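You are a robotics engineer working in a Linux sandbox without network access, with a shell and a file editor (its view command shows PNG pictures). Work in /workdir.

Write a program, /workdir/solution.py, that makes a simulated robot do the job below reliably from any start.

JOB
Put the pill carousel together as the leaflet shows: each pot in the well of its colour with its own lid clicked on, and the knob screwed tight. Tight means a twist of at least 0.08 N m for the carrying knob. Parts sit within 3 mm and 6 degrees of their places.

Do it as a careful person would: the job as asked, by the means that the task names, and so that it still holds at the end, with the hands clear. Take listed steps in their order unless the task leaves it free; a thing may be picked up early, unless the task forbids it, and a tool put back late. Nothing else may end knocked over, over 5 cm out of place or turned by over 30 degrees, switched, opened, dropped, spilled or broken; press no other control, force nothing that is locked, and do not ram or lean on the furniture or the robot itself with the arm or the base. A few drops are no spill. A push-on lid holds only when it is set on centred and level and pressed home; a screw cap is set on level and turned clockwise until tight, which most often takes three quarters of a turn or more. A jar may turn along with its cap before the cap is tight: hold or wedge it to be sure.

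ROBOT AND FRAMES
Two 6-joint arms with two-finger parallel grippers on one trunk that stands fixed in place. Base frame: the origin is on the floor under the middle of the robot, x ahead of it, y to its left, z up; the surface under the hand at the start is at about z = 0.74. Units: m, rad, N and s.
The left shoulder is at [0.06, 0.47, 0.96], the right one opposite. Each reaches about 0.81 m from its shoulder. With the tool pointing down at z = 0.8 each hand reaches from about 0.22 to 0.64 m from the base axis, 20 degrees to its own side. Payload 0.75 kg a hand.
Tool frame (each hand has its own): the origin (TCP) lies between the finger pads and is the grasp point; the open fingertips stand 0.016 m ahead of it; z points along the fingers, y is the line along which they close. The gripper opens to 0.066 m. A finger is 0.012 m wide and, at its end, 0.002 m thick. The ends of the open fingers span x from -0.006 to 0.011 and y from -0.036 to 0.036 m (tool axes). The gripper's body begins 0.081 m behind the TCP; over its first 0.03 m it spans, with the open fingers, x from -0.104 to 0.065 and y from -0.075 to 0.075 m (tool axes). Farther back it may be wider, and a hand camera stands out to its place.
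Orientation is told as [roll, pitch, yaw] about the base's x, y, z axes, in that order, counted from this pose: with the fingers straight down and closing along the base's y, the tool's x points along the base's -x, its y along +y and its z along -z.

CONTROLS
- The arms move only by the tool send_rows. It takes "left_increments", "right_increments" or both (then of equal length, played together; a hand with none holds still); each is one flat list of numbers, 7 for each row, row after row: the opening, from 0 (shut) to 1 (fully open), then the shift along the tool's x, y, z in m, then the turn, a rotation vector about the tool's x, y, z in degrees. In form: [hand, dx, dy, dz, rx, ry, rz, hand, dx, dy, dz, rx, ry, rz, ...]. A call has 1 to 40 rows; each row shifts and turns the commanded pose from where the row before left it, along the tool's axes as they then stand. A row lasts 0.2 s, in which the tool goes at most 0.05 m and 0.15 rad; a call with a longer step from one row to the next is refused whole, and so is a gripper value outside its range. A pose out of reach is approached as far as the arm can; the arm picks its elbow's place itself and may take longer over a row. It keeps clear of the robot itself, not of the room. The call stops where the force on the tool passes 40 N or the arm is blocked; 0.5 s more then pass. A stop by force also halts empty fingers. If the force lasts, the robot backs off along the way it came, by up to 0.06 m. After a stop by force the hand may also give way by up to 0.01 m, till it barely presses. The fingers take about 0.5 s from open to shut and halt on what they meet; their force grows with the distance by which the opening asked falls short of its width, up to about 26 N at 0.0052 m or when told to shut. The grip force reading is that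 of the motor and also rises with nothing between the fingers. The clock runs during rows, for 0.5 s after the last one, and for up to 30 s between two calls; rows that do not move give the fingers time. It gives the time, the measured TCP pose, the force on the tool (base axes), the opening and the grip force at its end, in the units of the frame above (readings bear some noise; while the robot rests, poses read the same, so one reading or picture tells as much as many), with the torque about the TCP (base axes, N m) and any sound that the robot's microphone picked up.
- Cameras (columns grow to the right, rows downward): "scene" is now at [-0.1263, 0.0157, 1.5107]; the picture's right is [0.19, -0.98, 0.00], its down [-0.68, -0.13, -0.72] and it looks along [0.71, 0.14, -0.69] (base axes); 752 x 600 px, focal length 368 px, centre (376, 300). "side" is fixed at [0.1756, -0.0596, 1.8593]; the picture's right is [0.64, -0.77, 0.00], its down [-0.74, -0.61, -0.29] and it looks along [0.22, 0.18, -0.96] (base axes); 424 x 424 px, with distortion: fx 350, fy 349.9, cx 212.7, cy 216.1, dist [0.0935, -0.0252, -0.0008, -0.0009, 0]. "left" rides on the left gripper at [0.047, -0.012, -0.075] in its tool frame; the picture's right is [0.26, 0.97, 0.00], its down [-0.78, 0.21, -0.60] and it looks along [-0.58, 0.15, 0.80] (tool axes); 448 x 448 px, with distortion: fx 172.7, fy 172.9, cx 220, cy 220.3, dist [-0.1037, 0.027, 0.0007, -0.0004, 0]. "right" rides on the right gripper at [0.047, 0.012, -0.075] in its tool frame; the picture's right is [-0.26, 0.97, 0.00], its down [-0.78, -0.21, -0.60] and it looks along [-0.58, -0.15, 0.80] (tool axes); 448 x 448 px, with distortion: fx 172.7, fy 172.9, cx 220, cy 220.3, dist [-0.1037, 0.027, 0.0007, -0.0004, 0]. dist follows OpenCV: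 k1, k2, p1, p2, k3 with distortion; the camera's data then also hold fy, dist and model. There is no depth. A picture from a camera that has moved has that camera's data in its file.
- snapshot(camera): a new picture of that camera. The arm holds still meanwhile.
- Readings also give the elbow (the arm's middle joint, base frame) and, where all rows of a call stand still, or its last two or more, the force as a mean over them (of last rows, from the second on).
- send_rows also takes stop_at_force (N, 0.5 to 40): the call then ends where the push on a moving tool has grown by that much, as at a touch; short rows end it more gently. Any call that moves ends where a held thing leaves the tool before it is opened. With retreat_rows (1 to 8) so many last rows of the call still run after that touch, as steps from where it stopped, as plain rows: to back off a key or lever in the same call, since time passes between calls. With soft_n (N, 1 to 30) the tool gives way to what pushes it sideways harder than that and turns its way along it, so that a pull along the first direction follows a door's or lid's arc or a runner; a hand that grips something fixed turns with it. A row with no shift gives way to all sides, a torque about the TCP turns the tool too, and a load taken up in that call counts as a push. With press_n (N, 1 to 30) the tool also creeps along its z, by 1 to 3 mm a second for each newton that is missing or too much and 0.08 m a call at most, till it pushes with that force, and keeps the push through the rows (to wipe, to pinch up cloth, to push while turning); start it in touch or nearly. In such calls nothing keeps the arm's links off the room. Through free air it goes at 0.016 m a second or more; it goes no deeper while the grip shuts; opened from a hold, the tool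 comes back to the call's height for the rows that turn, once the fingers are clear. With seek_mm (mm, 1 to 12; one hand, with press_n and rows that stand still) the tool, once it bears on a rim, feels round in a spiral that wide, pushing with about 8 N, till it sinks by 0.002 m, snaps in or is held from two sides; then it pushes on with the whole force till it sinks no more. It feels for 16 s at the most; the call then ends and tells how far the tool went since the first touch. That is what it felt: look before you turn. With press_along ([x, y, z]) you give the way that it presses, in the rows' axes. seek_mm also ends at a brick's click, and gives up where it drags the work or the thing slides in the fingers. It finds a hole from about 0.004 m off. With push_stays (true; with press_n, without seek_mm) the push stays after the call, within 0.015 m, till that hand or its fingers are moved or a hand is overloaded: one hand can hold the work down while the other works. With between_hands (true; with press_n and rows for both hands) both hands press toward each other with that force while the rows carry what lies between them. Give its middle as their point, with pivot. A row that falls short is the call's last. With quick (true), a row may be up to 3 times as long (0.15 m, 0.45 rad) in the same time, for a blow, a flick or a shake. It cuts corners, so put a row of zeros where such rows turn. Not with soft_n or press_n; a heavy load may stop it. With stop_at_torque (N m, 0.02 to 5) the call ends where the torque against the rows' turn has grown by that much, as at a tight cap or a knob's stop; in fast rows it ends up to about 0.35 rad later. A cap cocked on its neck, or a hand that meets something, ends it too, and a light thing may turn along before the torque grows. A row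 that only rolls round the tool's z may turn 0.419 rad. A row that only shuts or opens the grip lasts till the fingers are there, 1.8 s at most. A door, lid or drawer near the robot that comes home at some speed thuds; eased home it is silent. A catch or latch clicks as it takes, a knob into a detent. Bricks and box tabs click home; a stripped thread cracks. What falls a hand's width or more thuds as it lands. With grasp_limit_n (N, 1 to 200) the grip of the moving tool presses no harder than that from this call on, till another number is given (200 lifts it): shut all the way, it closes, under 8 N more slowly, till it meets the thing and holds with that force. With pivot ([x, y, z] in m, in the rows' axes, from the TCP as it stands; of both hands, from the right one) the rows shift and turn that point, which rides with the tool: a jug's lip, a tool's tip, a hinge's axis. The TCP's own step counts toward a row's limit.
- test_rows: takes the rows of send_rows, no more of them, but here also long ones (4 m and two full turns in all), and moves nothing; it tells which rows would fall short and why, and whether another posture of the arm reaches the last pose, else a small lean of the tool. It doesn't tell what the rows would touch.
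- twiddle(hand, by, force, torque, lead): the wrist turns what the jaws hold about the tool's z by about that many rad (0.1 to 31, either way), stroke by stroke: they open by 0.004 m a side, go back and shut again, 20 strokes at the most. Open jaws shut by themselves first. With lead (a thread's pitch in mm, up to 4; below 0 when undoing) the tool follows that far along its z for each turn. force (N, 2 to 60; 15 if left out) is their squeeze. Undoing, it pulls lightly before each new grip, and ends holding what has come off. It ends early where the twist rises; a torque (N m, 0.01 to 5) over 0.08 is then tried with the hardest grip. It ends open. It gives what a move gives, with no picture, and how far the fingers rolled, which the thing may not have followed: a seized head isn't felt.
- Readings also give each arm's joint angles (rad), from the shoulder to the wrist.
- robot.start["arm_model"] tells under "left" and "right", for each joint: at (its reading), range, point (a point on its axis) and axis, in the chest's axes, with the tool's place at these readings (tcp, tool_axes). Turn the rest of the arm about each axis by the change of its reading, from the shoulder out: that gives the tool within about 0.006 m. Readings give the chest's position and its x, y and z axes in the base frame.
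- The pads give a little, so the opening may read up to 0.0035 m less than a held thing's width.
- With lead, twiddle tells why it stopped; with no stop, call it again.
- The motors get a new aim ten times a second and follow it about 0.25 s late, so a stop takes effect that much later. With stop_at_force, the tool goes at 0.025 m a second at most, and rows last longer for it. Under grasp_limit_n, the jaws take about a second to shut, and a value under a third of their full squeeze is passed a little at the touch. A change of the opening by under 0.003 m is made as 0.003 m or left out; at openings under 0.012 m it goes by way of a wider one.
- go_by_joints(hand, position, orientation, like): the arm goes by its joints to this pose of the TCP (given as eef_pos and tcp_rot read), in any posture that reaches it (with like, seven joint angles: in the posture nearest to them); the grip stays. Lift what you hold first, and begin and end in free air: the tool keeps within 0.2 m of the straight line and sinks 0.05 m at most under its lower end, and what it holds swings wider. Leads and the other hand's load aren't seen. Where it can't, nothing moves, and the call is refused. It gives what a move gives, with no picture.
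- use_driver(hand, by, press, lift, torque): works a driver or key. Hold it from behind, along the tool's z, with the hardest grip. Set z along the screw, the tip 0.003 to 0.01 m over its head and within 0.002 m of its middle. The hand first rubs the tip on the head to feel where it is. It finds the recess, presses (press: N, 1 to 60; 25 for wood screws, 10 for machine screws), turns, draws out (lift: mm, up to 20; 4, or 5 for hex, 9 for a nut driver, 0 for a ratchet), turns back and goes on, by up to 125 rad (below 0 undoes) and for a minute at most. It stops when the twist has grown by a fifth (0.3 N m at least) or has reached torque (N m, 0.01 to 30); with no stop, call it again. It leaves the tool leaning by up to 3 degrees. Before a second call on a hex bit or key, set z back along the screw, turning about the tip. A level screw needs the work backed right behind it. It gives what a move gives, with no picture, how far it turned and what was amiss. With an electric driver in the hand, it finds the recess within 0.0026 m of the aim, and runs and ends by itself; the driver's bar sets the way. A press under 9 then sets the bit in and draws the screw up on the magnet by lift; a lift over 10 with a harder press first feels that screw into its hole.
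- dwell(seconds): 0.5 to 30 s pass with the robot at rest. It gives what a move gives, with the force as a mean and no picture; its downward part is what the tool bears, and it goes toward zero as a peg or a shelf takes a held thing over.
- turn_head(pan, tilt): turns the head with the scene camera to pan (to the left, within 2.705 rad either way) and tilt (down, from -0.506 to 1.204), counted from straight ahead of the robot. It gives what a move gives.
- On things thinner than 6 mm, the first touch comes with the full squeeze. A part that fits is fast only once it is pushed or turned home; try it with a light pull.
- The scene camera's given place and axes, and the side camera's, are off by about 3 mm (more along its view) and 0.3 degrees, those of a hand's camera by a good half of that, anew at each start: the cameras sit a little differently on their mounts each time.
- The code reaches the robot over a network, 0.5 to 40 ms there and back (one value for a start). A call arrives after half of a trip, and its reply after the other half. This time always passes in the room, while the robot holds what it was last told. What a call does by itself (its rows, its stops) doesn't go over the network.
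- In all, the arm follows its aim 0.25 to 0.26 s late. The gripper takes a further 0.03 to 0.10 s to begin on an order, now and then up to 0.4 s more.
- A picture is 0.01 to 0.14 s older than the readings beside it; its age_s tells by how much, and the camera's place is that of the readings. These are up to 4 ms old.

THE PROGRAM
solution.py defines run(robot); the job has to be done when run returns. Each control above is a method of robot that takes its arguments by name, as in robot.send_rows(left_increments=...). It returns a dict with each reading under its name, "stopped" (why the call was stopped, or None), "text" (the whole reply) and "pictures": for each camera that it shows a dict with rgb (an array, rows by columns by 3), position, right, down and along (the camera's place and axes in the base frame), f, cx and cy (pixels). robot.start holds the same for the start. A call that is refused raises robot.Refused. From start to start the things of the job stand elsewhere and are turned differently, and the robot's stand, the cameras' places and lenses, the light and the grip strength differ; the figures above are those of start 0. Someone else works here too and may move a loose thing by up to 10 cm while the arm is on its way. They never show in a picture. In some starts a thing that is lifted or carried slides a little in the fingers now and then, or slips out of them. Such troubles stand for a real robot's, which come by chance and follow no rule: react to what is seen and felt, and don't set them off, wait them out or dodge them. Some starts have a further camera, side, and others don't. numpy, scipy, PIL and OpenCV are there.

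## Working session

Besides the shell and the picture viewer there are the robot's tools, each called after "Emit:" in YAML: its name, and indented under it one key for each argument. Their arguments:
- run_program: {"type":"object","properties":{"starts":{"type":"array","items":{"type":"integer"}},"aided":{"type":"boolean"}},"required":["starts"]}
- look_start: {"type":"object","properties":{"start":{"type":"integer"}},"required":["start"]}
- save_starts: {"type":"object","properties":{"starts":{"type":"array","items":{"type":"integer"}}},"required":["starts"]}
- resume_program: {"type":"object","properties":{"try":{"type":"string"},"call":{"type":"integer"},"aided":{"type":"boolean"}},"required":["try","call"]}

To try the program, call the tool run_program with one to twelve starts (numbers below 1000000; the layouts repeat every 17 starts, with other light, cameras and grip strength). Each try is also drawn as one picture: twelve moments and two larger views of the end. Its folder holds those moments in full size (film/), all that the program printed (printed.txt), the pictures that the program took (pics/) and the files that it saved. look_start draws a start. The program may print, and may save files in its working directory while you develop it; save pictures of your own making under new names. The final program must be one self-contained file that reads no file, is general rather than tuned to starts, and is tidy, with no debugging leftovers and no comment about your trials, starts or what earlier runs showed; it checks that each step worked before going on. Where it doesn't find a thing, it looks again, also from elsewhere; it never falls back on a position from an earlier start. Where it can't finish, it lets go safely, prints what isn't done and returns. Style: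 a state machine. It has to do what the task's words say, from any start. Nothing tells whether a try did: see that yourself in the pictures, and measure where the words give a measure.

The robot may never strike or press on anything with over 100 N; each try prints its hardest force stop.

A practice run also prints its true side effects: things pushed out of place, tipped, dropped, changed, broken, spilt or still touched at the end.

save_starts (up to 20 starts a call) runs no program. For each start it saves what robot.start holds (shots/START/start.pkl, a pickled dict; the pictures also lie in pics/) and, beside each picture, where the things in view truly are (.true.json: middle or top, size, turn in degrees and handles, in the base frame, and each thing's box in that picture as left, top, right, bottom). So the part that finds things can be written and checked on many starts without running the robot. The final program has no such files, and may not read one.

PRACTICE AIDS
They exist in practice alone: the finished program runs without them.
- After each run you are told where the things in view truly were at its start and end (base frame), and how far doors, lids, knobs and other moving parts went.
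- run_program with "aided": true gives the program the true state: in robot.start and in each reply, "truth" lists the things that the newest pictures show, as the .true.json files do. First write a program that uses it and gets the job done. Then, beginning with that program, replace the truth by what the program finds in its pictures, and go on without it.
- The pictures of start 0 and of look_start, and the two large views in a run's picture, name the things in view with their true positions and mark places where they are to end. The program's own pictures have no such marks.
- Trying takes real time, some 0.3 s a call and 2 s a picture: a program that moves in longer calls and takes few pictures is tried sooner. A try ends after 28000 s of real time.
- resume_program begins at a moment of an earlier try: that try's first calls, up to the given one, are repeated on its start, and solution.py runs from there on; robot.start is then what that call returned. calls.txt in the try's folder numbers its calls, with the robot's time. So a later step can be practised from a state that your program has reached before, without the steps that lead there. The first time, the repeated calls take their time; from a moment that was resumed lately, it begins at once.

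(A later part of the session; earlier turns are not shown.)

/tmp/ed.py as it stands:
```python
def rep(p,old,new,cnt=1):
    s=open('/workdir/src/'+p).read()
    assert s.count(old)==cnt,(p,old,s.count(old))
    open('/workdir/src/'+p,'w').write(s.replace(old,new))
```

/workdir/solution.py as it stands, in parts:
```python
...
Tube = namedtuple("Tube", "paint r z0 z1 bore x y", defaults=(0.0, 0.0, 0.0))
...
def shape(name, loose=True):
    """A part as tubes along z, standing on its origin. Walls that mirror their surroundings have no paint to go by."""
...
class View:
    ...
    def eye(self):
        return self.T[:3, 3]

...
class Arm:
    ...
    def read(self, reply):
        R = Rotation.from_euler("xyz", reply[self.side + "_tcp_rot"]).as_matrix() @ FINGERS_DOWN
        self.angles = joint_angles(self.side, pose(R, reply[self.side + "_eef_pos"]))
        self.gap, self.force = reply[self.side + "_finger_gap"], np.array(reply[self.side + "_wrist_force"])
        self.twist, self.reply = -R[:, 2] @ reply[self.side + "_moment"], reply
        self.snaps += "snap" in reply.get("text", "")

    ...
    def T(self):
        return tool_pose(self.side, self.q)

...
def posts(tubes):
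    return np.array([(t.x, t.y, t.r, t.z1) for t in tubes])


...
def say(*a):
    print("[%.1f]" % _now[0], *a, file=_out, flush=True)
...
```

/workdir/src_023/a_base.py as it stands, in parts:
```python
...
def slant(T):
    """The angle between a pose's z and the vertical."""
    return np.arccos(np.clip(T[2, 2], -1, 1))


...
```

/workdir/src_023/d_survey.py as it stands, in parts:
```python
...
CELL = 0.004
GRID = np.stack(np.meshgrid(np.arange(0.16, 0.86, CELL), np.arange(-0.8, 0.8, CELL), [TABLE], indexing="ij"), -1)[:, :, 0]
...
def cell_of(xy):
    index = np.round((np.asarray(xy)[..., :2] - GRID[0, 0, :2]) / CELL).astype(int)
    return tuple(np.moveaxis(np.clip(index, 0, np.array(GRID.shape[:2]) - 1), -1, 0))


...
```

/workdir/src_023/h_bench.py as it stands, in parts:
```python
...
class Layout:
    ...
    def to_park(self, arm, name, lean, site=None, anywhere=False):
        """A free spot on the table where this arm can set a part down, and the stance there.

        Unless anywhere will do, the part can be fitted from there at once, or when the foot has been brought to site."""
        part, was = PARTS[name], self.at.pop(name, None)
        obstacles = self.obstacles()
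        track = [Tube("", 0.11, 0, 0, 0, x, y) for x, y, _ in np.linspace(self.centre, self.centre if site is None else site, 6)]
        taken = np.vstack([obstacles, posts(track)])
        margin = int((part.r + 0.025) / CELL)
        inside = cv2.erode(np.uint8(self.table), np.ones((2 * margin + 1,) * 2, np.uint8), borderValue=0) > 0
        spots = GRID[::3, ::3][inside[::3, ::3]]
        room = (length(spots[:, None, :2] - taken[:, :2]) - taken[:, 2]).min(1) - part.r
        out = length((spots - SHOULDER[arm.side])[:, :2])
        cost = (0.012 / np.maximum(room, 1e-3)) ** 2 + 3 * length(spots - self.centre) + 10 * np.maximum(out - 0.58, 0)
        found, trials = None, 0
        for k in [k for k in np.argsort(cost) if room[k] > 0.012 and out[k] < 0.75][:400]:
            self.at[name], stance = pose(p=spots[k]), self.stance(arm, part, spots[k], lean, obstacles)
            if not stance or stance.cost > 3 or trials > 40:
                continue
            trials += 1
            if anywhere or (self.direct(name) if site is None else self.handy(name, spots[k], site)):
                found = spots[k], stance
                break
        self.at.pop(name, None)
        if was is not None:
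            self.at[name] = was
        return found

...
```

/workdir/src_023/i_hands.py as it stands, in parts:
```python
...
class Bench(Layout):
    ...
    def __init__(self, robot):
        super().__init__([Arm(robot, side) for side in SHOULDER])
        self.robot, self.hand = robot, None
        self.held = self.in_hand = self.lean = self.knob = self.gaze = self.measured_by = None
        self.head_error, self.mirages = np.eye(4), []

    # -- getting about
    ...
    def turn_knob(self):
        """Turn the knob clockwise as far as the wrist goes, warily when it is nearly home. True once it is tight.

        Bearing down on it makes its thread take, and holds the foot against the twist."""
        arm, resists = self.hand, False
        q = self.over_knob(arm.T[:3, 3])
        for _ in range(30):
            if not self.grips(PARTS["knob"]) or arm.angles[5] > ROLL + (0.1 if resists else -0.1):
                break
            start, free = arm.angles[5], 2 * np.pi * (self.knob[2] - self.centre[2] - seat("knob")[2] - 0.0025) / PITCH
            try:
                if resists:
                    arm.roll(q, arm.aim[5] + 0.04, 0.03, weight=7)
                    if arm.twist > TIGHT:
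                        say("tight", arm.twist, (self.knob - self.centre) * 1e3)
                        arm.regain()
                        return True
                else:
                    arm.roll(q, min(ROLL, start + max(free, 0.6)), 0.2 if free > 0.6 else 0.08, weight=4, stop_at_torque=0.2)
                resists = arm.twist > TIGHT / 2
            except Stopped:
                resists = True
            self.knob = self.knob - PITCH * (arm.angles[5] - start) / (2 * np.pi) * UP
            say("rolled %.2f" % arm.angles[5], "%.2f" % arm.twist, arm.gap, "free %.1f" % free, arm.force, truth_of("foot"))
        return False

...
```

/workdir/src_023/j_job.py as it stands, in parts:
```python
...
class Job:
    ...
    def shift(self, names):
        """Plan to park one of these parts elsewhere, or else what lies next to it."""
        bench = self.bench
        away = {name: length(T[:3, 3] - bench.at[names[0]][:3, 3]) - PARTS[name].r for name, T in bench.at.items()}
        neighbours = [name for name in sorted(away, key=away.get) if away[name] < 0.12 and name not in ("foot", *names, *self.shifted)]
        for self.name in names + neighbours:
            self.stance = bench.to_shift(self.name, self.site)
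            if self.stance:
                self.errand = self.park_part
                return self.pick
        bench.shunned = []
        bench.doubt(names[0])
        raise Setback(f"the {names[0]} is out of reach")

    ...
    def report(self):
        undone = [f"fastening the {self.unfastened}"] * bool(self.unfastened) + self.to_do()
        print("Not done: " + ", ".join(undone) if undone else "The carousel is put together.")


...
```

View /workdir/runs/023_start56/film.png

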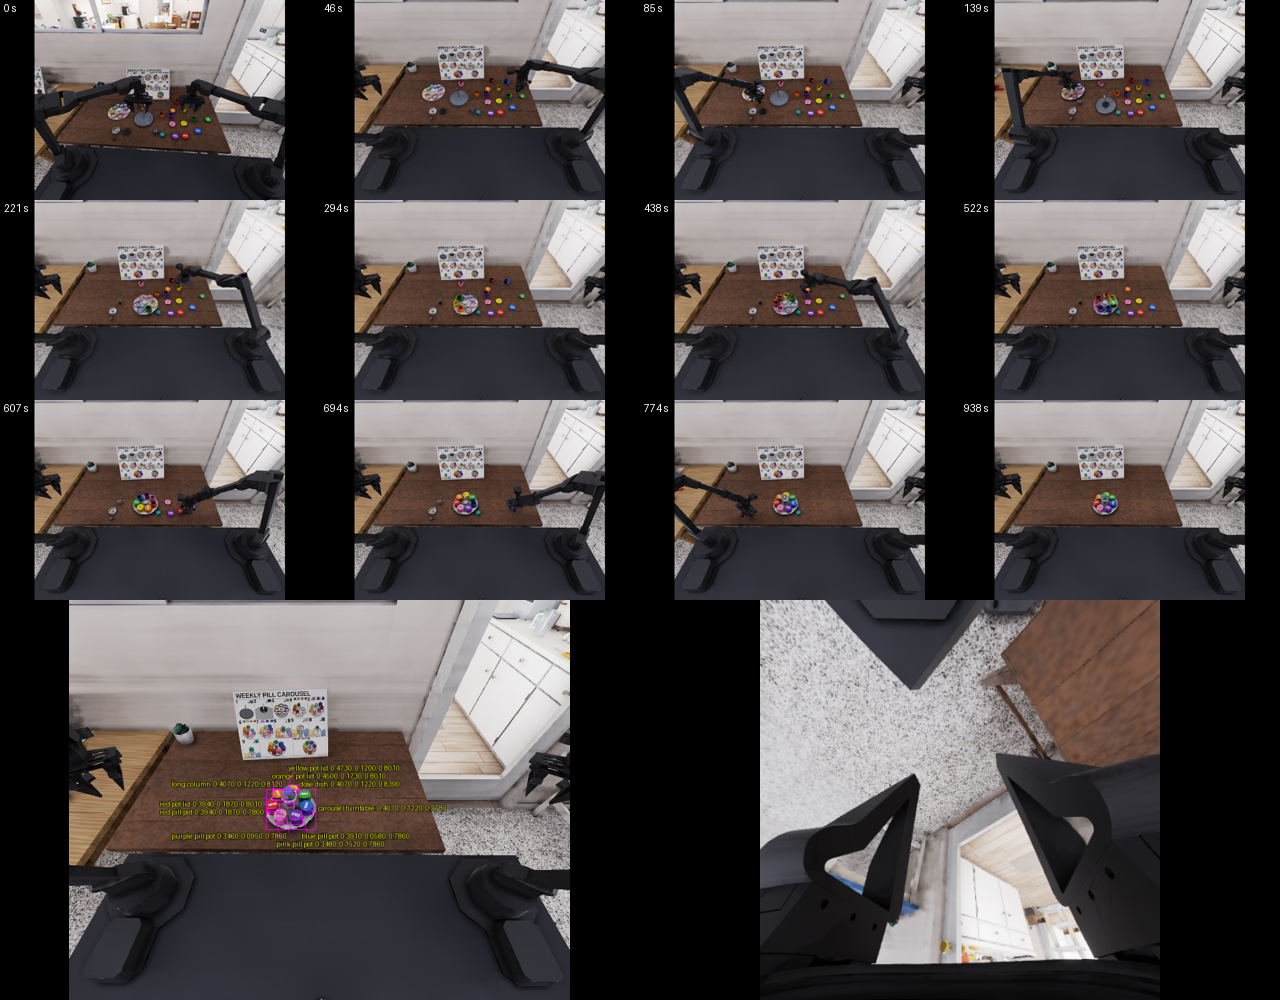

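```bash
cd /workdir && cat build.sh && ./build.sh && sed -n 1,400p solution.py
```

```text
#!/bin/bash
# build.sh            -> final solution.py (dev lines stripped) ; build.sh exp/x.py -> dev build
cd /workdir
python3 - "$@" <<'PY'
import sys,glob,re
parts=[open(f).read().strip('\n') for f in sorted(glob.glob('src/[a-z]_*.py'))]
if len(sys.argv)>1: parts+=[open('src/dev.py').read()]+[open(f).read() for f in sys.argv[1:]]
else: parts=['\n'.join(l for l in p.split('\n') if not re.match(r'\s*(say|note|dump_state)\(',l)) for p in parts]
open('solution.py','w').write('\n\n\n'.join(parts)+'\n')
PY
python3 -m py_compile solution.py && wc -l solution.py
1745 solution.py
import itertools
from collections import namedtuple

import cv2
import numpy as np
from scipy.optimize import least_squares
from scipy.spatial.transform import Rotation

# ---------------------------------------------------------------- geometry

UP = np.array([0.0, 0.0, 1.0])
FINGERS_DOWN = np.diag([-1.0, 1.0, -1.0])


def turn(vector):
    return Rotation.from_rotvec(vector).as_matrix()


def turn_vector(R):
    return Rotation.from_matrix(R).as_rotvec()


def about_y(a):
    c, s = np.cos(a), np.sin(a)
    return np.array([[c, 0, s], [0, 1, 0], [-s, 0, c]])


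def about_z(a):
    c, s = np.cos(a), np.sin(a)
    return np.array([[c, -s, 0], [s, c, 0], [0, 0, 1]])


def pose(R=np.eye(3), p=(0, 0, 0)):
    T = np.eye(4)
    T[:3, :3], T[:3, 3] = R, p
    return T


def inverse(T):
    return pose(T[:3, :3].T, -T[:3, :3].T @ T[:3, 3])


def apply(T, points):
    return np.asarray(points) @ T[:3, :3].T + T[:3, 3]


def shifted(T, by):
    return pose(T[:3, :3], T[:3, 3] + by)


def between(A, B, share):
    R = turn(share * turn_vector(B[:3, :3] @ A[:3, :3].T)) @ A[:3, :3]
    return pose(R, A[:3, 3] + share * (B[:3, 3] - A[:3, 3]))


def swung(T, centre, angle):
    """T turned about the upright axis through centre."""
    c = np.array([centre[0], centre[1], 0.0])
    return pose(about_z(angle), c) @ pose(p=-c) @ T


def length(v):
    return np.linalg.norm(v, axis=-1)


def bearing(v):
    return np.arctan2(v[1], v[0])


def heading(angle):
    return np.stack([np.cos(angle), np.sin(angle), np.zeros_like(angle)], -1)


def wrapped(angle):
    return (angle + np.pi) % (2 * np.pi) - np.pi


def slant(T):
    """The angle between a pose's z and the vertical."""
    return np.arccos(np.clip(T[2, 2], -1, 1))


def aimed(yaw, lean):
    """Tool axes: fingers down, their tips leaning forward toward yaw."""
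    return about_z(yaw) @ about_y(-lean) @ FINGERS_DOWN


class Setback(Exception):
    """A step did not work out; it may be tried again."""


class Stopped(Setback):
    """The robot cut a move short."""


class Moved(Setback):
    """A part was found a little away from the place that the plan was made for."""


# ---------------------------------------------------------------- the kit

TABLE = 0.74
Tube = namedtuple("Tube", "paint r z0 z1 bore x y", defaults=(0.0, 0.0, 0.0))
Part = namedtuple("Part", "paint r height grip_r grip_z")  # grip_z: how high above its base the fingertips stay

COLOURS = ("green", "yellow", "orange", "red", "pink", "purple", "blue")  # the leaflet's order, anticlockwise
WELL_STEP = 2 * np.pi / len(COLOURS)
WELL_CIRCLE, WELL_RIM, PLATE, LID_SEAT = 0.067, 0.0128, 0.0045, 0.0262
FOOT_RIM, HUB, BORE, SPINDLE, SPINDLE_TIP, PITCH = 0.0117, 0.015, 0.0046, 0.004, 0.131, 0.00125
THREAD = Tube("gleam", SPINDLE, 0.12, 0.132)  # the spindle's bright end

PARTS = {  # in the leaflet's order
    "foot": Part("steel", 0.08, 0.016, SPINDLE, 0.075),
    "ring": Part("black", 0.0275, 0.008, 0.0275, 0.001),
    "turntable": Part("white", 0.098, 0.028, HUB, 0.01),
    **{c + " pot": Part(c, 0.021, 0.0333, 0.0208, 0.018) for c in COLOURS},
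    **{c + " lid": Part(c, 0.0245, 0.0115, 0.0245, 0.0035) for c in COLOURS},
    "long column": Part("steel", 0.0129, 0.04, 0.0129, 0.022),
    "dish": Part("white", 0.029, 0.014, 0.029, 0.003),
    "short column": Part("steel", 0.0099, 0.012, 0.0099, 0.0028),
    "knob": Part("teal", 0.0173, 0.0165, 0.0173, 0.003),
}
WELL = Part("white", 0.0255, WELL_RIM - PLATE, 0.0255, 0.003)  # an empty well, as a handle on the turntable
STACK = ("foot", "ring", "turntable", "long column", "dish", "short column", "knob")


def well(colour):
    """A well's middle on the turntable's plate."""
    return WELL_CIRCLE * heading(WELL_STEP * COLOURS.index(colour)) + PLATE * UP


def seat(name):
    """Where a part's base belongs, in the frame of the foot turned along with the turntable."""
    if name in STACK:
        return sum(PARTS[under].height for under in STACK[:STACK.index(name)]) * UP
    return seat("turntable") + well(PARTS[name].paint) + name.endswith("lid") * LID_SEAT * UP


def shape(name, loose=True):
    """A part as tubes along z, standing on its origin. Walls that mirror their surroundings have no paint to go by."""
    paint, r, height = PARTS[name][:3]
    hole = [Tube("hole", BORE, height, height + 1e-4)] if loose and name in STACK[1:-1] else []
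    if name == "foot":
        return [Tube(paint, r, 0, FOOT_RIM), Tube("mirror", SPINDLE, FOOT_RIM, THREAD.z0),
                Tube(paint, SPINDLE, THREAD.z0, SPINDLE_TIP)]
    if name == "ring":
        return [Tube("mirror", r, 0, height - 0.001), Tube(paint, r, height - 0.001, height), *hole]
    if name == "turntable":
        rims = [Tube(c, 0.0255, PLATE, WELL_RIM, 0.0219, *well(c)[:2]) for c in COLOURS]
        return [Tube(paint, r, 0, PLATE), Tube(paint, HUB, PLATE, height), *rims, *hole]
    return [Tube(paint, r, 0, height), *hole]


def moved(tubes, by):
    return [t._replace(x=t.x + by[0], y=t.y + by[1], z0=t.z0 + by[2], z1=t.z1 + by[2]) for t in tubes]


def placed(tubes, T):
    """Tubes set upright at the pose T."""
    spots = apply(T, [(t.x, t.y, 0) for t in tubes])
    return [t._replace(x=x, y=y, z0=t.z0 + T[2, 3], z1=t.z1 + T[2, 3]) for t, (x, y, _) in zip(tubes, spots)]


# ---------------------------------------------------------------- pictures

# Colours as log(red / green), log(blue / green): hue in degrees, least and greatest saturation.
PALETTE = {
    "wood": (-35, 0.45, 0.75), "grey": (130, 0.0, 0.2), "red": (-6, 1.0, 2.6), "orange": (-53, 1.1, 2.6),
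    "yellow": (-83, 0.8, 3.0), "green": (-133, 0.7, 2.4), "teal": (181, 0.7, 2.4), "blue": (127, 0.85, 2.2),
    "purple": (57, 0.9, 2.3), "pink": (26, 0.5, 1.5),
}
WOOD = np.array([0.45, -0.31])
GREYS = ("black", "steel", "white", "mirror")
Fit = namedtuple("Fit", "T quality information")


def sample(image, px):
    grid = np.asarray(px, np.float32).reshape(-1, px.shape[-2], 2)
    rows = [cv2.remap(image, g[..., 0], g[..., 1], cv2.INTER_LINEAR, borderMode=cv2.BORDER_REPLICATE)
            for g in np.array_split(grid, 1 + len(grid) // 30000)]
    return np.concatenate(rows).reshape(px.shape[:-1] + image.shape[2:])


def tints(rgb, cast=np.zeros(2)):
    """Colours as the palette has them: without the camera's cast and its squeezing of bright tones."""
    rgb = rgb * np.float32(np.exp(-0.36 * np.insert(cast, 1, 0)))
    logs = np.log((rgb + 8) / (320 - rgb.clip(0, 280)))
    return logs[..., ::2] - logs[..., 1:2] - np.float32(cast / 2)


class View:
    """A picture with its camera, and how much each pixel looks like each paint."""

    def __init__(self, picture, T=None):
        u, _, v = np.linalg.svd(np.column_stack([picture["right"], picture["down"], picture["along"]]))
        self.T = pose(u @ v, picture["position"]) if T is None else T
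        self.focal = np.array([picture["f"], picture.get("fy", picture["f"])])
        self.centre = np.array([picture["cx"], picture["cy"]])
        self.distortion = np.array(picture.get("dist", np.zeros(5)), float)
        self.rgb = cv2.GaussianBlur(np.asarray(picture["rgb"], np.float32), (0, 0), 0.7)
        self.size = np.array(self.rgb.shape[1::-1])
        self.hidden = np.zeros(self.rgb.shape[:2], np.uint8)
        self.light = np.log(self.rgb + 8).mean(-1)
        self.cast, self.table_light, self.share = np.zeros(2), 4.4, {}

    @property
    def eye(self):
        return self.T[:3, 3]

    def balance(self, cast=None):
        """Take colour cast and brightness from the table top, and sort the pixels by paint."""
        u, v = self.pixels(MIDDLE[self.sees(MIDDLE)]).astype(int).T
        casts = tints(self.rgb[v, u]) - WOOD
        for spread in (np.inf, 0.25, 0.15):
            wood = length(casts - self.cast) < spread
            if wood.sum() > 100:
                self.cast = np.median(casts[wood], 0)
                self.table_light = np.median(self.light[v, u][wood])
            if cast is not None:
                self.cast = cast
        tint, weights = tints(self.rgb, self.cast), {}
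        for paint, (hue, least, most) in PALETTE.items():
            c, s = np.float32(heading(np.radians(hue))[:2])
            along, across = tint[..., 0] * c + tint[..., 1] * s, tint[..., 1] * c - tint[..., 0] * s
            nearest = np.clip(along, least, most)
            weights[paint] = (0.3 + ((along - nearest) / 0.15) ** 2 + (across / (0.1 + 0.1 * nearest)) ** 2) ** -2
        weights["wood"] *= np.exp(-(np.maximum(self.light - self.table_light - 0.35, 0) / 0.12) ** 2)
        total = sum(weights.values())
        self.share = {paint: np.float32(w / total) for paint, w in weights.items()}
        self.share.update({paint: self.share["grey"] for paint in GREYS})
        disc = cv2.getStructuringElement(cv2.MORPH_ELLIPSE, (21, 21))
        for paint, standing_out, full in (("hole", cv2.MORPH_BLACKHAT, 0.3), ("gleam", cv2.MORPH_TOPHAT, 0.2)):
            self.share[paint] = np.clip((cv2.morphologyEx(self.light, standing_out, disc) - 0.08) / full, 0, 1)
        return self

    def pixels(self, points):
        local = apply(inverse(self.T), points)
        x = np.clip(local[..., :2] / np.maximum(local[..., 2:], 1e-3), -3, 3)
        r2, xy = (x * x).sum(-1, keepdims=True), x[..., :1] * x[..., 1:]
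        k1, k2, p1, p2, k3 = self.distortion
        bent = x * (1 + r2 * (k1 + r2 * (k2 + r2 * k3))) + 2 * xy * [p1, p2] + (r2 + 2 * x * x) * [p2, p1]
        return self.centre + self.focal * bent

    def rays(self, px):
        K = np.array([[self.focal[0], 0, self.centre[0]], [0, self.focal[1], self.centre[1]], [0, 0, 1]])
        x = cv2.undistortPointsIter(np.asarray(px, float).reshape(-1, 1, 2), K, self.distortion, None, None,
                                    (3, 12, 1e-7))[:, 0]
        rays = np.c_[x, np.ones(len(x))] @ self.T[:3, :3].T
        return rays / length(rays)[:, None]

    def sees(self, points):
        px = self.pixels(points)
        ok = (px > 4).all(-1) & (px < self.size - 5).all(-1) & (apply(inverse(self.T), points)[..., 2] > 0.01)
        u, v = px[ok].astype(int).T
        ok[ok] = self.hidden[v, u] == 0
        return ok

    def shares(self, paints, px):
        out = np.zeros(px.shape[:-1], np.float32)
        for paint in set(paints):
            out[paints == paint] = sample(self.share[paint], px[paints == paint])
        return out

    def normals(self, points, tangents):
        along = self.pixels(points + 1e-4 * tangents) - self.pixels(points)
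        return along[:, ::-1] * [1, -1] / (length(along)[:, None] + 1e-12)

    def gradients(self, points, normals):
        """How far each point's image moves along its normal, in pixels for each metre that it is shifted."""
        px = self.pixels(points)
        return np.stack([((self.pixels(points + d) - px) * normals).sum(1) for d in 1e-5 * np.eye(3)], 1) * 1e5


def first_hit(view, px, bodies):
    """For each pixel the number of the nearest tube that it shows, or -1."""
    rays = view.rays(px)
    nearest, who, number = np.full(len(rays), np.inf), np.full(len(rays), -1), 0
    for T, tubes in bodies:
        eye, d = apply(inverse(T), view.eye), rays @ T[:3, :3]
        a = (d[:, :2] ** 2).sum(1) + 1e-12
        for t in tubes:
            o = eye - (t.x, t.y, 0)
            b, c, hits = d[:, :2] @ o[:2], o[:2] @ o[:2], []
            for z in (t.z0, t.z1):
                far = (z - o[2]) / (d[:, 2] + 1e-12)
                r2 = c + far * (2 * b + far * a)
                hits.append((far, (r2 < t.r ** 2) & (r2 >= t.bore ** 2)))
            for r, sign in ((t.r, -1), (t.bore, 1)):
                square = b * b - a * (c - r * r)
                far = (sign * np.sqrt(np.maximum(square, 0)) - b) / a
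                z = o[2] + far * d[:, 2]
                hits.append((far, (square > 0) & (z > t.z0) & (z < t.z1)))
            for far, ok in hits:
                ok &= (far > 0) & (far < nearest)
                nearest[ok], who[ok] = far[ok], number
            number += 1
    return who


def outline(view, T, tubes, others=()):
    """Points of a body where its paint ends in the picture: places on the body, outward normals, paints."""
    eye, points, tangents, owners = apply(inverse(T), view.eye), [], [], []
    for i, t in enumerate(tubes):
        axis = np.array([t.x, t.y, 0])
        e = eye - axis
        scale = view.focal[0] / length(e - t.z1 * UP)
        if t.paint == "mirror" or t.paint == "hole" and t.r * scale < 4:
            continue
        angles = np.linspace(0, 2 * np.pi, int(np.clip(2 * t.r * scale, 20, 120)), endpoint=False)
        for r, z in itertools.product((t.r, t.bore) if t.bore else (t.r,), (t.z0, t.z1)):
            points.append(axis + r * heading(angles) + z * UP)
            tangents.append(heading(angles + np.pi / 2))
        count = int((t.z1 - t.z0) * scale / 3)
        if length(e[:2]) > t.r and count:
            heights = t.z0 + (t.z1 - t.z0) * (np.arange(count)[:, None] + 0.5) / count
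            for sign in (-1, 1):
                points.append(axis + t.r * heading(bearing(e) + sign * np.arccos(t.r / length(e[:2]))) + heights * UP)
                tangents.append(np.tile(UP, (count, 1)))
        owners += [i] * (sum(map(len, points)) - len(owners))
    points, tangents, owners = np.vstack(points), np.vstack(tangents), np.array(owners)
    seen = view.sees(apply(T, points))
    points, tangents, owners = points[seen], tangents[seen], owners[seen]
    if not len(points):
        return points, points[:, :2], owners
    px, normals = view.pixels(apply(T, points)), view.normals(apply(T, points), tangents @ T[:3, :3].T)
    bodies = [(T, tubes), *others]
    paints = np.array(["grey" if t.paint in GREYS else t.paint for _, ts in bodies for t in ts] + ["none"])
    hits = first_hit(view, np.vstack([px + k * normals for k in (-2, -0.15, 0.15, 2)]), bodies).reshape(4, -1)
    same = paints[hits] == paints[owners]
    forward = (hits[1] == owners) & same[0] & ~same[2] & ~same[3]
    backward = (hits[2] == owners) & same[3] & ~same[1] & ~same[0]
    normals[backward] *= -1
    keep = forward | backward
    return points[keep], normals[keep], paints[owners[keep]]


def peaks(steps, strength, merit):
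    """Along each row the place of the peak of strength that has most merit, and that merit."""
    top = np.zeros(strength.shape, bool)
    top[:, 1:-1] = (strength[:, 1:-1] >= strength[:, :-2]) & (strength[:, 1:-1] > strength[:, 2:])
    merit = merit * top
    rows, k = np.arange(len(merit)), merit.argmax(1).clip(1, len(steps) - 2)
    a, b, c = strength[rows, k - 1], strength[rows, k], strength[rows, k + 1]
    return steps[k] + 0.25 * np.clip((a - c) / np.minimum(a - 2 * b + c, -1e-6), -1, 1), merit[rows, k]


def find_edges(view, px, normals, paints, reach):
    steps = np.arange(-reach - 3, reach + 3.1, 0.5)
    lines = px[:, None] + steps[:, None] * normals[:, None]
    rgb, share = sample(view.rgb, lines), view.shares(paints, lines)
    contrast, steps = length(rgb[:, 7:-5] - rgb[:, 5:-7]), steps[6:-6]
    ends = np.maximum(share[:, 3:-9], share[:, 1:-11]) * (1 - np.minimum(share[:, 9:-3], share[:, 11:-1]))
    offset, merit = peaks(steps, contrast, ends * contrast / (contrast + 8) * np.exp(-0.5 * (steps / reach) ** 2))
    return px + offset[:, None] * normals, merit > 0.12


def fit(view, guess, tubes, others=(), tilt=1e-4, spin=1e-4, slide=0.01, rise=0.01, search=0):
    """The pose at which a body's outline matches the picture. The four leeways say how far the guess may be off."""
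    T, lost = guess.copy(), Fit(guess, 0.0, np.zeros((6, 6)))
    if search:
        points, normals, paints = outline(view, T, tubes, others)
        if len(points) < 8:
            return lost
        steps = np.arange(-search, search + 1, 2)
        shifts = np.array(list(itertools.product(steps, steps)))
        px, out = view.pixels(apply(T, points))[:, None] + shifts, 2.5 * normals[:, None]
        match = (view.shares(paints, px - out) * (1 - view.shares(paints, px + out))).mean(0)
        best = shifts[np.argmax(match * np.exp(-0.15 * (length(shifts) / search) ** 2))]
        middle = apply(T, points).mean(0)
        before, after = view.rays(view.pixels(middle) + np.array([(0, 0), best]))
        T[:3, 3] += (after - before) * length(middle - view.eye)
    prior = np.diag(np.array([tilt, tilt, spin, slide, slide, rise]) ** -2.0)
    for reach, slack in ((8, 4), (6, 2.5), (4, 1.2), (3, 0.7), (2.5, 0.6)):
        points, normals, paints = outline(view, T, tubes, others)
        if len(points) < 8:
            return lost
        edges, found = find_edges(view, view.pixels(apply(T, points)), normals, paints, reach)
        for _ in range(4):
            world = apply(T, points)
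            miss = ((edges - view.pixels(world)) * normals).sum(1)
            gradients = view.gradients(world, normals)
            J = np.c_[np.cross(world - T[:3, 3], gradients), gradients]
            weights = 4 * min(1, 60 / len(points)) * found / (1 + (miss / slack) ** 2)
            drift = np.r_[turn_vector(T[:3, :3] @ guess[:3, :3].T), T[:3, 3] - guess[:3, 3]]
            information = J.T @ (J * weights[:, None])
            step = np.linalg.solve(information + prior, J.T @ (weights * miss) - prior @ drift)
            T = pose(turn(step[:3]) @ T[:3, :3], T[:3, 3] + step[3:])
    return Fit(T, float(np.mean(found & (abs(miss) < 1.2))), information)


# ---------------------------------------------------------------- finding the parts from the head

CELL = 0.004
GRID = np.stack(np.meshgrid(np.arange(0.16, 0.86, CELL), np.arange(-0.8, 0.8, CELL), [TABLE], indexing="ij"), -1)[:, :, 0]
MIDDLE = GRID[20:126:2, 95:306:2].reshape(-1, 3)  # most of this is bare table top
# Brightness against the table top, as a logarithm: usual value and spread.
BRIGHTNESS = {"foot": (0.5, 0.3), "ring": (-0.45, 0.3), "dish": (0.65, 0.35), "long column": (0.15, 0.6),
              "short column": (0.1, 0.6), "turntable": (0.85, 0.3)}
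```

```bash
cd /workdir && cat src/d_survey.py src/f_calib.py src/dev.py; cat runs/023_*/calls.txt | grep -o "heard[^;|]*" | cut -c1-40 | sort | uniq -c | sort -rn | head
```

```text
# ---------------------------------------------------------------- finding the parts from the head

CELL = 0.004
GRID = np.stack(np.meshgrid(np.arange(0.16, 0.86, CELL), np.arange(-0.8, 0.8, CELL), [TABLE], indexing="ij"), -1)[:, :, 0]
MIDDLE = GRID[20:126:2, 95:306:2].reshape(-1, 3)  # most of this is bare table top
# Brightness against the table top, as a logarithm: usual value and spread.
BRIGHTNESS = {"foot": (0.5, 0.3), "ring": (-0.45, 0.3), "dish": (0.65, 0.35), "long column": (0.15, 0.6),
              "short column": (0.1, 0.6), "turntable": (0.85, 0.3)}


def cell_of(xy):
    index = np.round((np.asarray(xy)[..., :2] - GRID[0, 0, :2]) / CELL).astype(int)
    return tuple(np.moveaxis(np.clip(index, 0, np.array(GRID.shape[:2]) - 1), -1, 0))


def opened(mask, width):
    """The mask without what is narrower than width."""
    return cv2.morphologyEx(np.uint8(mask), cv2.MORPH_OPEN, np.ones((width, width), np.uint8), borderValue=0)


def table_top(view):
    """Two masks over GRID: the table, and where its bare wood shows."""
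    px = view.pixels(GRID)
    wood = (sample(view.share["wood"], px) > 0.5) & view.sees(GRID)
    wood = cv2.morphologyEx(np.uint8(wood), cv2.MORPH_CLOSE, np.ones((3, 3), np.uint8))
    count, labels, stats, _ = cv2.connectedComponentsWithStats(opened(wood, 5))
    broad = opened(labels == 1 + stats[1:, cv2.CC_STAT_AREA].argmax(), 13) if count > 1 else 0 * wood
    if not broad[GRID[:, 0, 0] < 0.45].any():
        raise Setback("the table is not in view")
    rows, columns = broad.sum(1), broad[GRID[:, 0, 0] < 0.45].sum(0)  # its legs and the floor may be wood, too
    rows, columns = (np.flatnonzero(counts > 0.6 * counts.max()) for counts in (rows, columns))
    broad[:rows[0]] = broad[:, :columns[0]] = broad[:, columns[-1] + 1:] = 0
    table = cv2.fillConvexPoly(0 * wood, cv2.convexHull(cv2.findNonZero(broad)), 1) > 0
    return table, table & (opened(wood, 3) > 0)


def fixtures(table, bare, tubes):
    """Whatever else stands on the table, as tall posts."""
    covered = cv2.erode(np.uint8(table), np.ones((5, 5), np.uint8)) & ~bare
    for t in tubes:
        covered[length(GRID[..., :2] - (t.x, t.y)) < t.r + 0.01] = 0
    covered = opened(covered | (1 - opened(1 - covered, 7)), 19)
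    rim = covered - cv2.erode(covered, np.ones((7, 7), np.uint8))
    return [Tube("", 0.01, 0, TABLE + 0.3, 0, x, y) for x, y, _ in GRID[::3, ::3][rim[::3, ::3] > 0]]


def silhouette(view, spots, r, height, count=24):
    """For upright cylinders at these spots, the pixels round their outlines."""
    angles = np.linspace(0, 2 * np.pi, count, endpoint=False)
    toward = np.arctan2(*(view.eye - spots).T[1::-1])
    z = height * np.clip(0.5 - 1.5 * np.cos(angles), 0, 1)
    return view.pixels(spots[:, None] + r * heading(toward[:, None] + angles) + z[:, None] * UP)


def likeness(view, name):
    """How much each pixel looks like this part."""
    share = view.share[PARTS[name].paint]
    if name not in BRIGHTNESS:
        return cv2.morphologyEx(share, cv2.MORPH_CLOSE, np.ones((5, 5), np.uint8))
    usual, spread = BRIGHTNESS[name]
    off = np.maximum(abs(view.light - view.table_light - usual) - spread, 0)
    share = share * np.exp(-(off / 0.2) ** 2)
    return np.float32(share + sum(view.share[c] for c in COLOURS) if name == "turntable" else share)


def best_spot(view, name, allowed, claimed):
    """Where the picture looks most like this part standing on the table, and how much."""
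    r, height = PARTS[name][1:3]
    height = PLATE if name == "turntable" else height
    like = likeness(view, name) * ~claimed
    spots = GRID[allowed]
    spots = spots[sample(cv2.blur(like, (5, 5)), view.pixels(spots + height / 2 * UP)[:, None])[:, 0] > 0.25]
    if not len(spots):
        return 0.0, None
    inside = sum(weight * sample(like, silhouette(view, spots, share * r, height)).mean(1)
                 for share, weight in ((0.3, 0.2), (0.65, 0.35), (0.85, 0.45)))
    around = silhouette(view, spots, r + 0.007, height)
    wood = sample(view.share["wood"], around).mean(1)
    score = inside * (1 - sample(like, around).mean(1)) * (wood ** 2 if "column" in name else np.minimum(1, 2 * wood))
    return float(score.max()), spots[score.argmax()]


def turntable_angle(view, spot):
    """The bearing of the first well of a turntable that lies at spot."""
    angles = np.arange(0, 2 * np.pi, 0.04)
    rim = 0.0235 * heading(np.linspace(0, 2 * np.pi, 16, endpoint=False)) + 0.009 * UP
    score = sum(sample(view.share[c], view.pixels(spot + WELL_CIRCLE * heading(angles + i * WELL_STEP)[:, None] + rim)).mean(1)
                for i, c in enumerate(COLOURS))
    return angles[score.argmax()]


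def brightness(view, spot):
    return sample(view.light, silhouette(view, spot[None], 0.012, 0.02)).mean()


def find_parts(view, names, allowed, known=()):
    """Poses of those named parts that the picture shows on the table; known tubes are not looked at."""
    claimed, allowed, spots = np.zeros(view.hidden.shape, np.uint8), allowed.copy(), {}

    def claim(tubes):
        for t in tubes:
            px = silhouette(view, np.array([[t.x, t.y, t.z0]]), 1.05 * t.r + 0.002, t.z1 - t.z0)[0]
            cv2.fillConvexPoly(claimed, cv2.convexHull(np.int32(px.round())), 1)
            allowed[length(GRID[..., :2] - (t.x, t.y)) < t.r + 0.006] = False

    claim(known)
    for widest, narrowest in itertools.pairwise((1, 0.05, 0.015, 0)):
        best = {name: best_spot(view, name, allowed, claimed > 0) for name in names if narrowest < PARTS[name].r <= widest}
        while best:
            name = max(best, key=lambda n: best[n][0])
            score, spot = best.pop(name)
            if score < 0.3:
                break
            spots[name] = spot
            claim(moved(shape(name), spot))
            for other, (_, there) in best.items():
                if there is not None and length(there - spot) < PARTS[name].r + PARTS[other].r + 0.04:
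                    best[other] = best_spot(view, other, allowed, claimed > 0)
    for pot, lid in ((c + " pot", c + " lid") for c in COLOURS):
        if pot in spots and lid in spots and brightness(view, spots[pot]) > brightness(view, spots[lid]):
            spots[pot], spots[lid] = spots[lid], spots[pot]
    found = {}
    for name, spot in spots.items():
        T = pose(about_z(turntable_angle(view, spot) if name == "turntable" else 0), spot)
        found[name] = fit(view, T, shape(name), spin=0.05 if name == "turntable" else 1e-4, slide=0.005, rise=1e-5).T
    return found
# ---------------------------------------------------------------- calibration


def place_hand_camera(arm, views):
    """Correct where the camera sits on its hand, from the edges of the open fingers in its pictures."""
    ends = FINGER_EDGES[:, ::arm.mirror[1]] * arm.mirror
    points = np.linspace(ends[:, 0], ends[:, 1], 25, axis=1).reshape(-1, 3)
    tangents = np.repeat(ends[:, 1] - ends[:, 0], 25, 0) * 20
    for reach in (10, 5, 3):
        rows, offsets = [], []
        for view in views:
            view.T = arm.mount
            normals, steps = view.normals(points, tangents), np.arange(-reach - 2, reach + 2.1, 0.5)
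            light = sample(view.light, view.pixels(points)[:, None] + steps[:, None] * normals[:, None])
            offset, merit = peaks(steps[4:-4], np.exp(light[:, 6:-2]) - np.exp(light[:, 2:-6]),
                                  (light[:, 8:] - light[:, :-8]) * np.exp(-0.3 * (steps[4:-4] / reach) ** 2))
            rows.append(-view.gradients(points, normals)[merit > 0.15])
            offsets.append(offset[merit > 0.15])
        rows, offsets = np.vstack(rows), np.concatenate(offsets)
        shift = least_squares(lambda d: np.r_[rows @ d - offsets, 100 * d], np.zeros(3), loss="cauchy", f_scale=reach / 4).x
        arm.mount = shifted(arm.mount, shift)


def calibrate(head, shots, at):
    """Make all pictures agree on where the parts lie, by the arms' joint offsets and the head camera's place.

    Each shot is an arm, its joint readings and its picture."""
    names, given = list(at), head.T
    views, part = [head] + [view for _, _, view in shots], {"left": slice(0, 6), "right": slice(6, 12)}
    leeway = np.r_[np.full(12, 0.04), np.full(3, 0.008), np.full(3, 0.006), np.full(2 * len(names), 0.05)]
    start = x = np.r_[np.zeros(18), np.ravel([at[name][:2, 3] for name in names])]

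    def cameras(x):
        return np.array([pose(turn(x[12:15]) @ given[:3, :3], given[:3, 3] + x[15:18])]
                        + [tool_pose(arm.side, angles + x[part[arm.side]]) @ arm.mount for arm, angles, _ in shots])

    def spots(x):
        return np.c_[x[18:].reshape(-1, 2), np.full(len(names), TABLE)]

    def misses(x):
        T = cameras(x)[camera]
        local = np.einsum("nji,nj->ni", T[:, :3, :3], spots(x)[thing] - T[:, :3, 3])
        return np.r_[2 * np.arcsinh(np.einsum("nij,nj->ni", weight, local - seen).ravel() / 2), (x - start) / leeway]

    for search in (40, 12, 0):
        sightings = []
        for (i, (view, T)), (j, name) in itertools.product(enumerate(zip(views, cameras(x))), enumerate(names)):
            view.T = T
            if not view.sees(at[name][None, :3, 3])[0]:
                continue
            found = fit(view, at[name], shape(name), spin=0.1, slide=0.03, rise=0.03, search=search if i else 0)
            if found.quality > 0.6:
                ray = found.T[:3, 3] - view.eye
                spread = (np.linalg.inv(found.information[3:, 3:] + 100 * np.eye(3)) + 0.02 ** 2 * np.outer(ray, ray)
                          + (0.0003 ** 2 + (0.001 * length(ray)) ** 2) * np.eye(3))
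                sightings.append((i, j, ray @ T[:3, :3], np.linalg.inv(np.linalg.cholesky(spread)) @ T[:3, :3]))
        if len(sightings) < 10:
            raise Setback("too few parts were seen to measure the arms by")
        camera, thing, seen, weight = map(np.array, zip(*sightings))
        x = least_squares(misses, x, x_scale=leeway, max_nfev=40).x
        for name, spot in zip(names, spots(x)):
            at[name] = pose(at[name][:3, :3], spot)
    head.T = cameras(x)[0]
    for arm, _, _ in shots:
        arm.offsets = x[part[arm.side]]
# ---- DEV ONLY
import pickle, time, traceback
np.set_printoptions(suppress=True, linewidth=220, precision=2)
LOG = []
_out = open("dev.txt", "w")
def say(*a):
    print("[%.1f]" % _now[0], *a, file=_out, flush=True)
_now = [0.0]; CAP = 1500; _t0 = time.time()
def note(tag, **k): LOG.append((tag, k))
class Tap:
    def __init__(s, robot):
        s._r = robot; s.start = robot.start; s.Refused = robot.Refused; s.truth = {}
        LOG.append(("start", dict(reply=robot.start))); s._take(robot.start)
    def _take(s, r):
        if "t" in r: _now[0] = r["t"]
        tr = r.get("truth") or []
        for t in (tr.get("things", []) if isinstance(tr, dict) else tr): s.truth[t["name"]] = t
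    def __getattr__(s, name):
        f = getattr(s._r, name)
        def call(**k):
            if _now[0] > CAP or len(LOG) > 2500 or time.time() - _t0 > 4800: raise RuntimeError("dev cap")
            r = f(**k); LOG.append((name, dict(args=k, reply=r))); s._take(r)
            extra = [l for l in r["text"].split("\n") if l and not l.startswith(("t:", "left_", "right_", "chest", "head pan", "left joints", "right joints"))]
            if name != "snapshot" and (extra or r.get("stopped")): say("   >>", name, r.get("stopped"), extra)
            return r
        return call
_tap = [None]
def truth_of(name):
    n = {"foot": "carousel foot", "ring": "glide ring", "turntable": "carousel turntable", "dish": "dose dish"}.get(name, name.replace(" pot", " pill pot").replace(" lid", " pot lid"))
    t = _tap[0].truth.get(n)
    return "T%s/%s/%s" % (t["centre"], t["tilt"], t["yaw"]) if t else ""
def dev_run(robot, body):
    tap = _tap[0] = Tap(robot)
    try: body(tap)
    except Exception:
        say(traceback.format_exc()); print(traceback.format_exc()[-600:])
    finally:
        pickle.dump(LOG, open("log.pkl", "wb"))
def dump_state(b, tag):
    import copy
    d = {k: v for k, v in b.__dict__.items() if k not in ("robot", "arms", "hand", "measured_by")}
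    d["arms"] = [{k: v for k, v in a.__dict__.items() if k not in ("robot", "reply")} for a in b.arms]
    d["fixtures"] = [tuple(t) for t in d["fixtures"]]
    d["hand"] = b.arms.index(b.hand) if getattr(b, "hand", None) else None
    n = len([1 for t, k in LOG if "args" in k]) + _base[0]
    pickle.dump(d, open(f"state_{n:04d}.pkl", "wb")); say("STATE", n, tag)
_base = [0]
def load_state(b, path):
    d = pickle.load(open(path, "rb")); _base[0] = int(path[-8:-4])
    for a, s in zip(b.arms, d.pop("arms")): a.__dict__.update(s)
    h = d.pop("hand"); b.hand = None if h is None else b.arms[h]
    b.__dict__.update(d); b.fixtures = [Tube(*t) for t in b.fixtures]
def resumed(robot, path):
    job = Job.__new__(Job); b = job.bench = Bench.__new__(Bench); b.robot = robot
    b.arms = [Arm.__new__(Arm), Arm.__new__(Arm)]
    load_state(b, path)
    for a in b.arms: a.robot = robot; a.reply = robot.start
    job.measured, job.setbacks, job.failed_fits, job.steps = True, 0, 0, 0; job.tidied_for = b.centre if len(b.fitted) > 1 else np.zeros(3); b.knob = None
    job.name = job.stance = job.site = job.turning = job.errand = None
    job.start = job.plan
    return job
```

```bash
cd /workdir && ls runs/023_start56 | head -20; tail -12 runs/023_start56/calls.txt | cut -c1-400; grep -h ">>" runs/023_*/dev.txt | sed 's/^\[[0-9.]*\] *//' | sed 's/[0-9.]\+/N/g' | cut -c1-150 | sort | uniq -c | sort -rn | head -20; df -h . | tail -1
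```

```text
calls.txt
dev.txt
film
film.png
log.pkl
pics
printed.txt
solution.py
state_0029.pkl
state_0042.pkl
state_0052.pkl
state_0068.pkl
state_0083.pkl
state_0092.pkl
state_0110.pkl
state_0121.pkl
state_0137.pkl
state_0147.pkl
state_0161.pkl
state_0173.pkl
531 920.6 s send_rows
532 921.3 s go_by_joints
533 922.4 s send_rows
534 924.8 s send_rows
535 927.5 s send_rows
536 928.3 s go_by_joints
537 929.4 s send_rows
538 930.1 s go_by_joints
539 931.5 s send_rows
540 932.8 s send_rows
541 932.8 s snapshot
542 938.1 s send_rows
     84 >> send_rows None ['heard: snap']
     33 >> send_rows stopped in row N (left hand): the torque grew by the amount asked; the commanded pose is now the measured one ['stopped in row N (left ha
      7 >> send_rows stopped in row N (right hand): it sank and bears again, or is held from two sides; the commanded pose is now the measured one ['the right
      2 >> send_rows stopped in row N (right hand): the torque grew by the amount asked; the commanded pose is now the measured one ['stopped in row N (right 
      1 >> send_rows None ['the right tool went since the first touch: [N, -N, -N]']
/dev/vda        252G   12G   70G  15% /
```

```bash
cd /workdir && cat > /tmp/e2.py <<'EOF'
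from ed import rep
rep("a_base.py", "import itertools\n", '''"""Put the pill carousel together in the leaflet's order.

The head's camera finds the parts, and the hands' cameras measure each one from close by. Each part is picked up,
fitted and checked before the next: a lid counts once it has clicked, and the knob once it resists a firm twist.
The state machine is the class Job at the end of the file.
"""
import itertools
''')
rep("i_hands.py", """        self.head_error, self.mirages = np.eye(4), []
""", """        self.head_error, self.mirages, self.tightness = np.eye(4), [], 0.0
""")
rep("i_hands.py", """                        say("tight", arm.twist, (self.knob - self.centre) * 1e3)
""", """                        say("tight", arm.twist, (self.knob - self.centre) * 1e3)
                        self.tightness = arm.twist
""")
rep("j_job.py", """        print("Not done: " + ", ".join(undone) if undone else "The carousel is put together.")
""", """        if undone:
            print("Not done:", ", ".join(undone))
        else:
            print(f"The carousel is put together. Every lid has clicked, and the knob's twist read {self.bench.tightness:.2f} N m.")
""")
EOF
PYTHONPATH=. python3 /tmp/e2.py && ./build.sh && python3 -m pyflakes solution.py 2>/dev/null; grep -n "truth\|say(\|note(\|dump_state\|slant" solution.py; awk 'length>130' solution.py | wc -l; awk '{ if (length>m) m=length } END {print m}' solution.py
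```

```text
1755 solution.py
84:def slant(T):
2
135
```

```bash
cd /workdir && cat > /tmp/unused.py <<'EOF'
import ast,re,collections
s=open('/workdir/solution.py').read(); t=ast.parse(s)
defs=[]
for n in ast.walk(t):
    if isinstance(n,(ast.FunctionDef,ast.ClassDef)): defs.append(n.name)
    if isinstance(n,ast.Attribute) and isinstance(n.ctx,ast.Store): defs.append(n.attr)
for n in t.body:
    if isinstance(n,ast.Assign):
        for x in ast.walk(n):
            if isinstance(x,ast.Name) and isinstance(x.ctx,ast.Store): defs.append(x.id)
loads=collections.Counter()
for n in ast.walk(t):
    if isinstance(n,ast.Name) and isinstance(n.ctx,ast.Load): loads[n.id]+=1
    if isinstance(n,ast.Attribute) and isinstance(n.ctx,ast.Load): loads[n.attr]+=1
print('unused',sorted({d for d in defs if not loads[d]}))
for f in ast.walk(t):
    if isinstance(f,ast.FunctionDef):
        st={x.id for x in ast.walk(f) if isinstance(x,ast.Name) and isinstance(x.ctx,ast.Store)}|{a.arg for a in f.args.args}
        ld={x.id for x in ast.walk(f) if isinstance(x,ast.Name) and isinstance(x.ctx,ast.Load)}
        u=st-ld-{'_','self'}
        if u: print(f.name,u)
for i,l in enumerate(s.split('\n')):
    if len(l)>128: print(i+1,len(l),l.strip()[:80])
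EOF
python3 /tmp/unused.py
```

```text
unused ['cell_of', 'slant']
1034 129 track = [Tube("", 0.11, 0, 0, 0, x, y) for x, y, _ in np.linspace(self.centre, s
1582 135 neighbours = [name for name in sorted(away, key=away.get) if away[name] < 0.12 a
1751 132 print(f"The carousel is put together. Every lid has clicked, and the knob's twis
```

```bash
cd /workdir && cat > /tmp/e3.py <<'EOF'
from ed import rep
rep("a_base.py", '''def slant(T):
    """The angle between a pose's z and the vertical."""
    return np.arccos(np.clip(T[2, 2], -1, 1))


''', "")
rep("d_survey.py", '''def cell_of(xy):
    index = np.round((np.asarray(xy)[..., :2] - GRID[0, 0, :2]) / CELL).astype(int)
    return tuple(np.moveaxis(np.clip(index, 0, np.array(GRID.shape[:2]) - 1), -1, 0))


''', "")
rep("h_bench.py", """        track = [Tube("", 0.11, 0, 0, 0, x, y) for x, y, _ in np.linspace(self.centre, self.centre if site is None else site, 6)]
        taken = np.vstack([obstacles, posts(track)])
""", """        track = np.linspace(self.centre, self.centre if site is None else site, 6)
        taken = np.vstack([obstacles, posts(Tube("", 0.11, 0, 0, 0, x, y) for x, y, _ in track)])
""")
rep("j_job.py", """        neighbours = [name for name in sorted(away, key=away.get) if away[name] < 0.12 and name not in ("foot", *names, *self.shifted)]
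""", """        neighbours = [name for name in sorted(away, key=away.get)
                      if away[name] < 0.12 and name not in ("foot", *names, *self.shifted)]
""")
rep("j_job.py", """            print(f"The carousel is put together. Every lid has clicked, and the knob's twist read {self.bench.tightness:.2f} N m.")
""", """            print(f"The carousel is put together: every lid clicked, and the knob took {self.bench.tightness:.2f} N m.")
""")
EOF
PYTHONPATH=. python3 /tmp/e3.py && ./build.sh && python3 /tmp/unused.py; grep -n "cell_of\|slant" *.py exp/*.py | grep -v solution | head -5; python3 -c "
import solution as s
print(s.posts(s.Tube('',.1,0,0,0,x,x) for x in (1,2)))"
```

```text
1746 solution.py
unused []
exp/knob1.py:7:    def show(tag): say(tag, "q5 %.3f" % arm.angles[5], "twist", arm.twist, "tcp", (arm.T[:3, 3] - c0) * 1e3, "tilt %.3f" % (np.pi - slant(arm.T)), "gap", arm.gap, "turned %.1f" % turned)
[[1.  1.  0.1 0. ]
 [2.  2.  0.1 0. ]]
```

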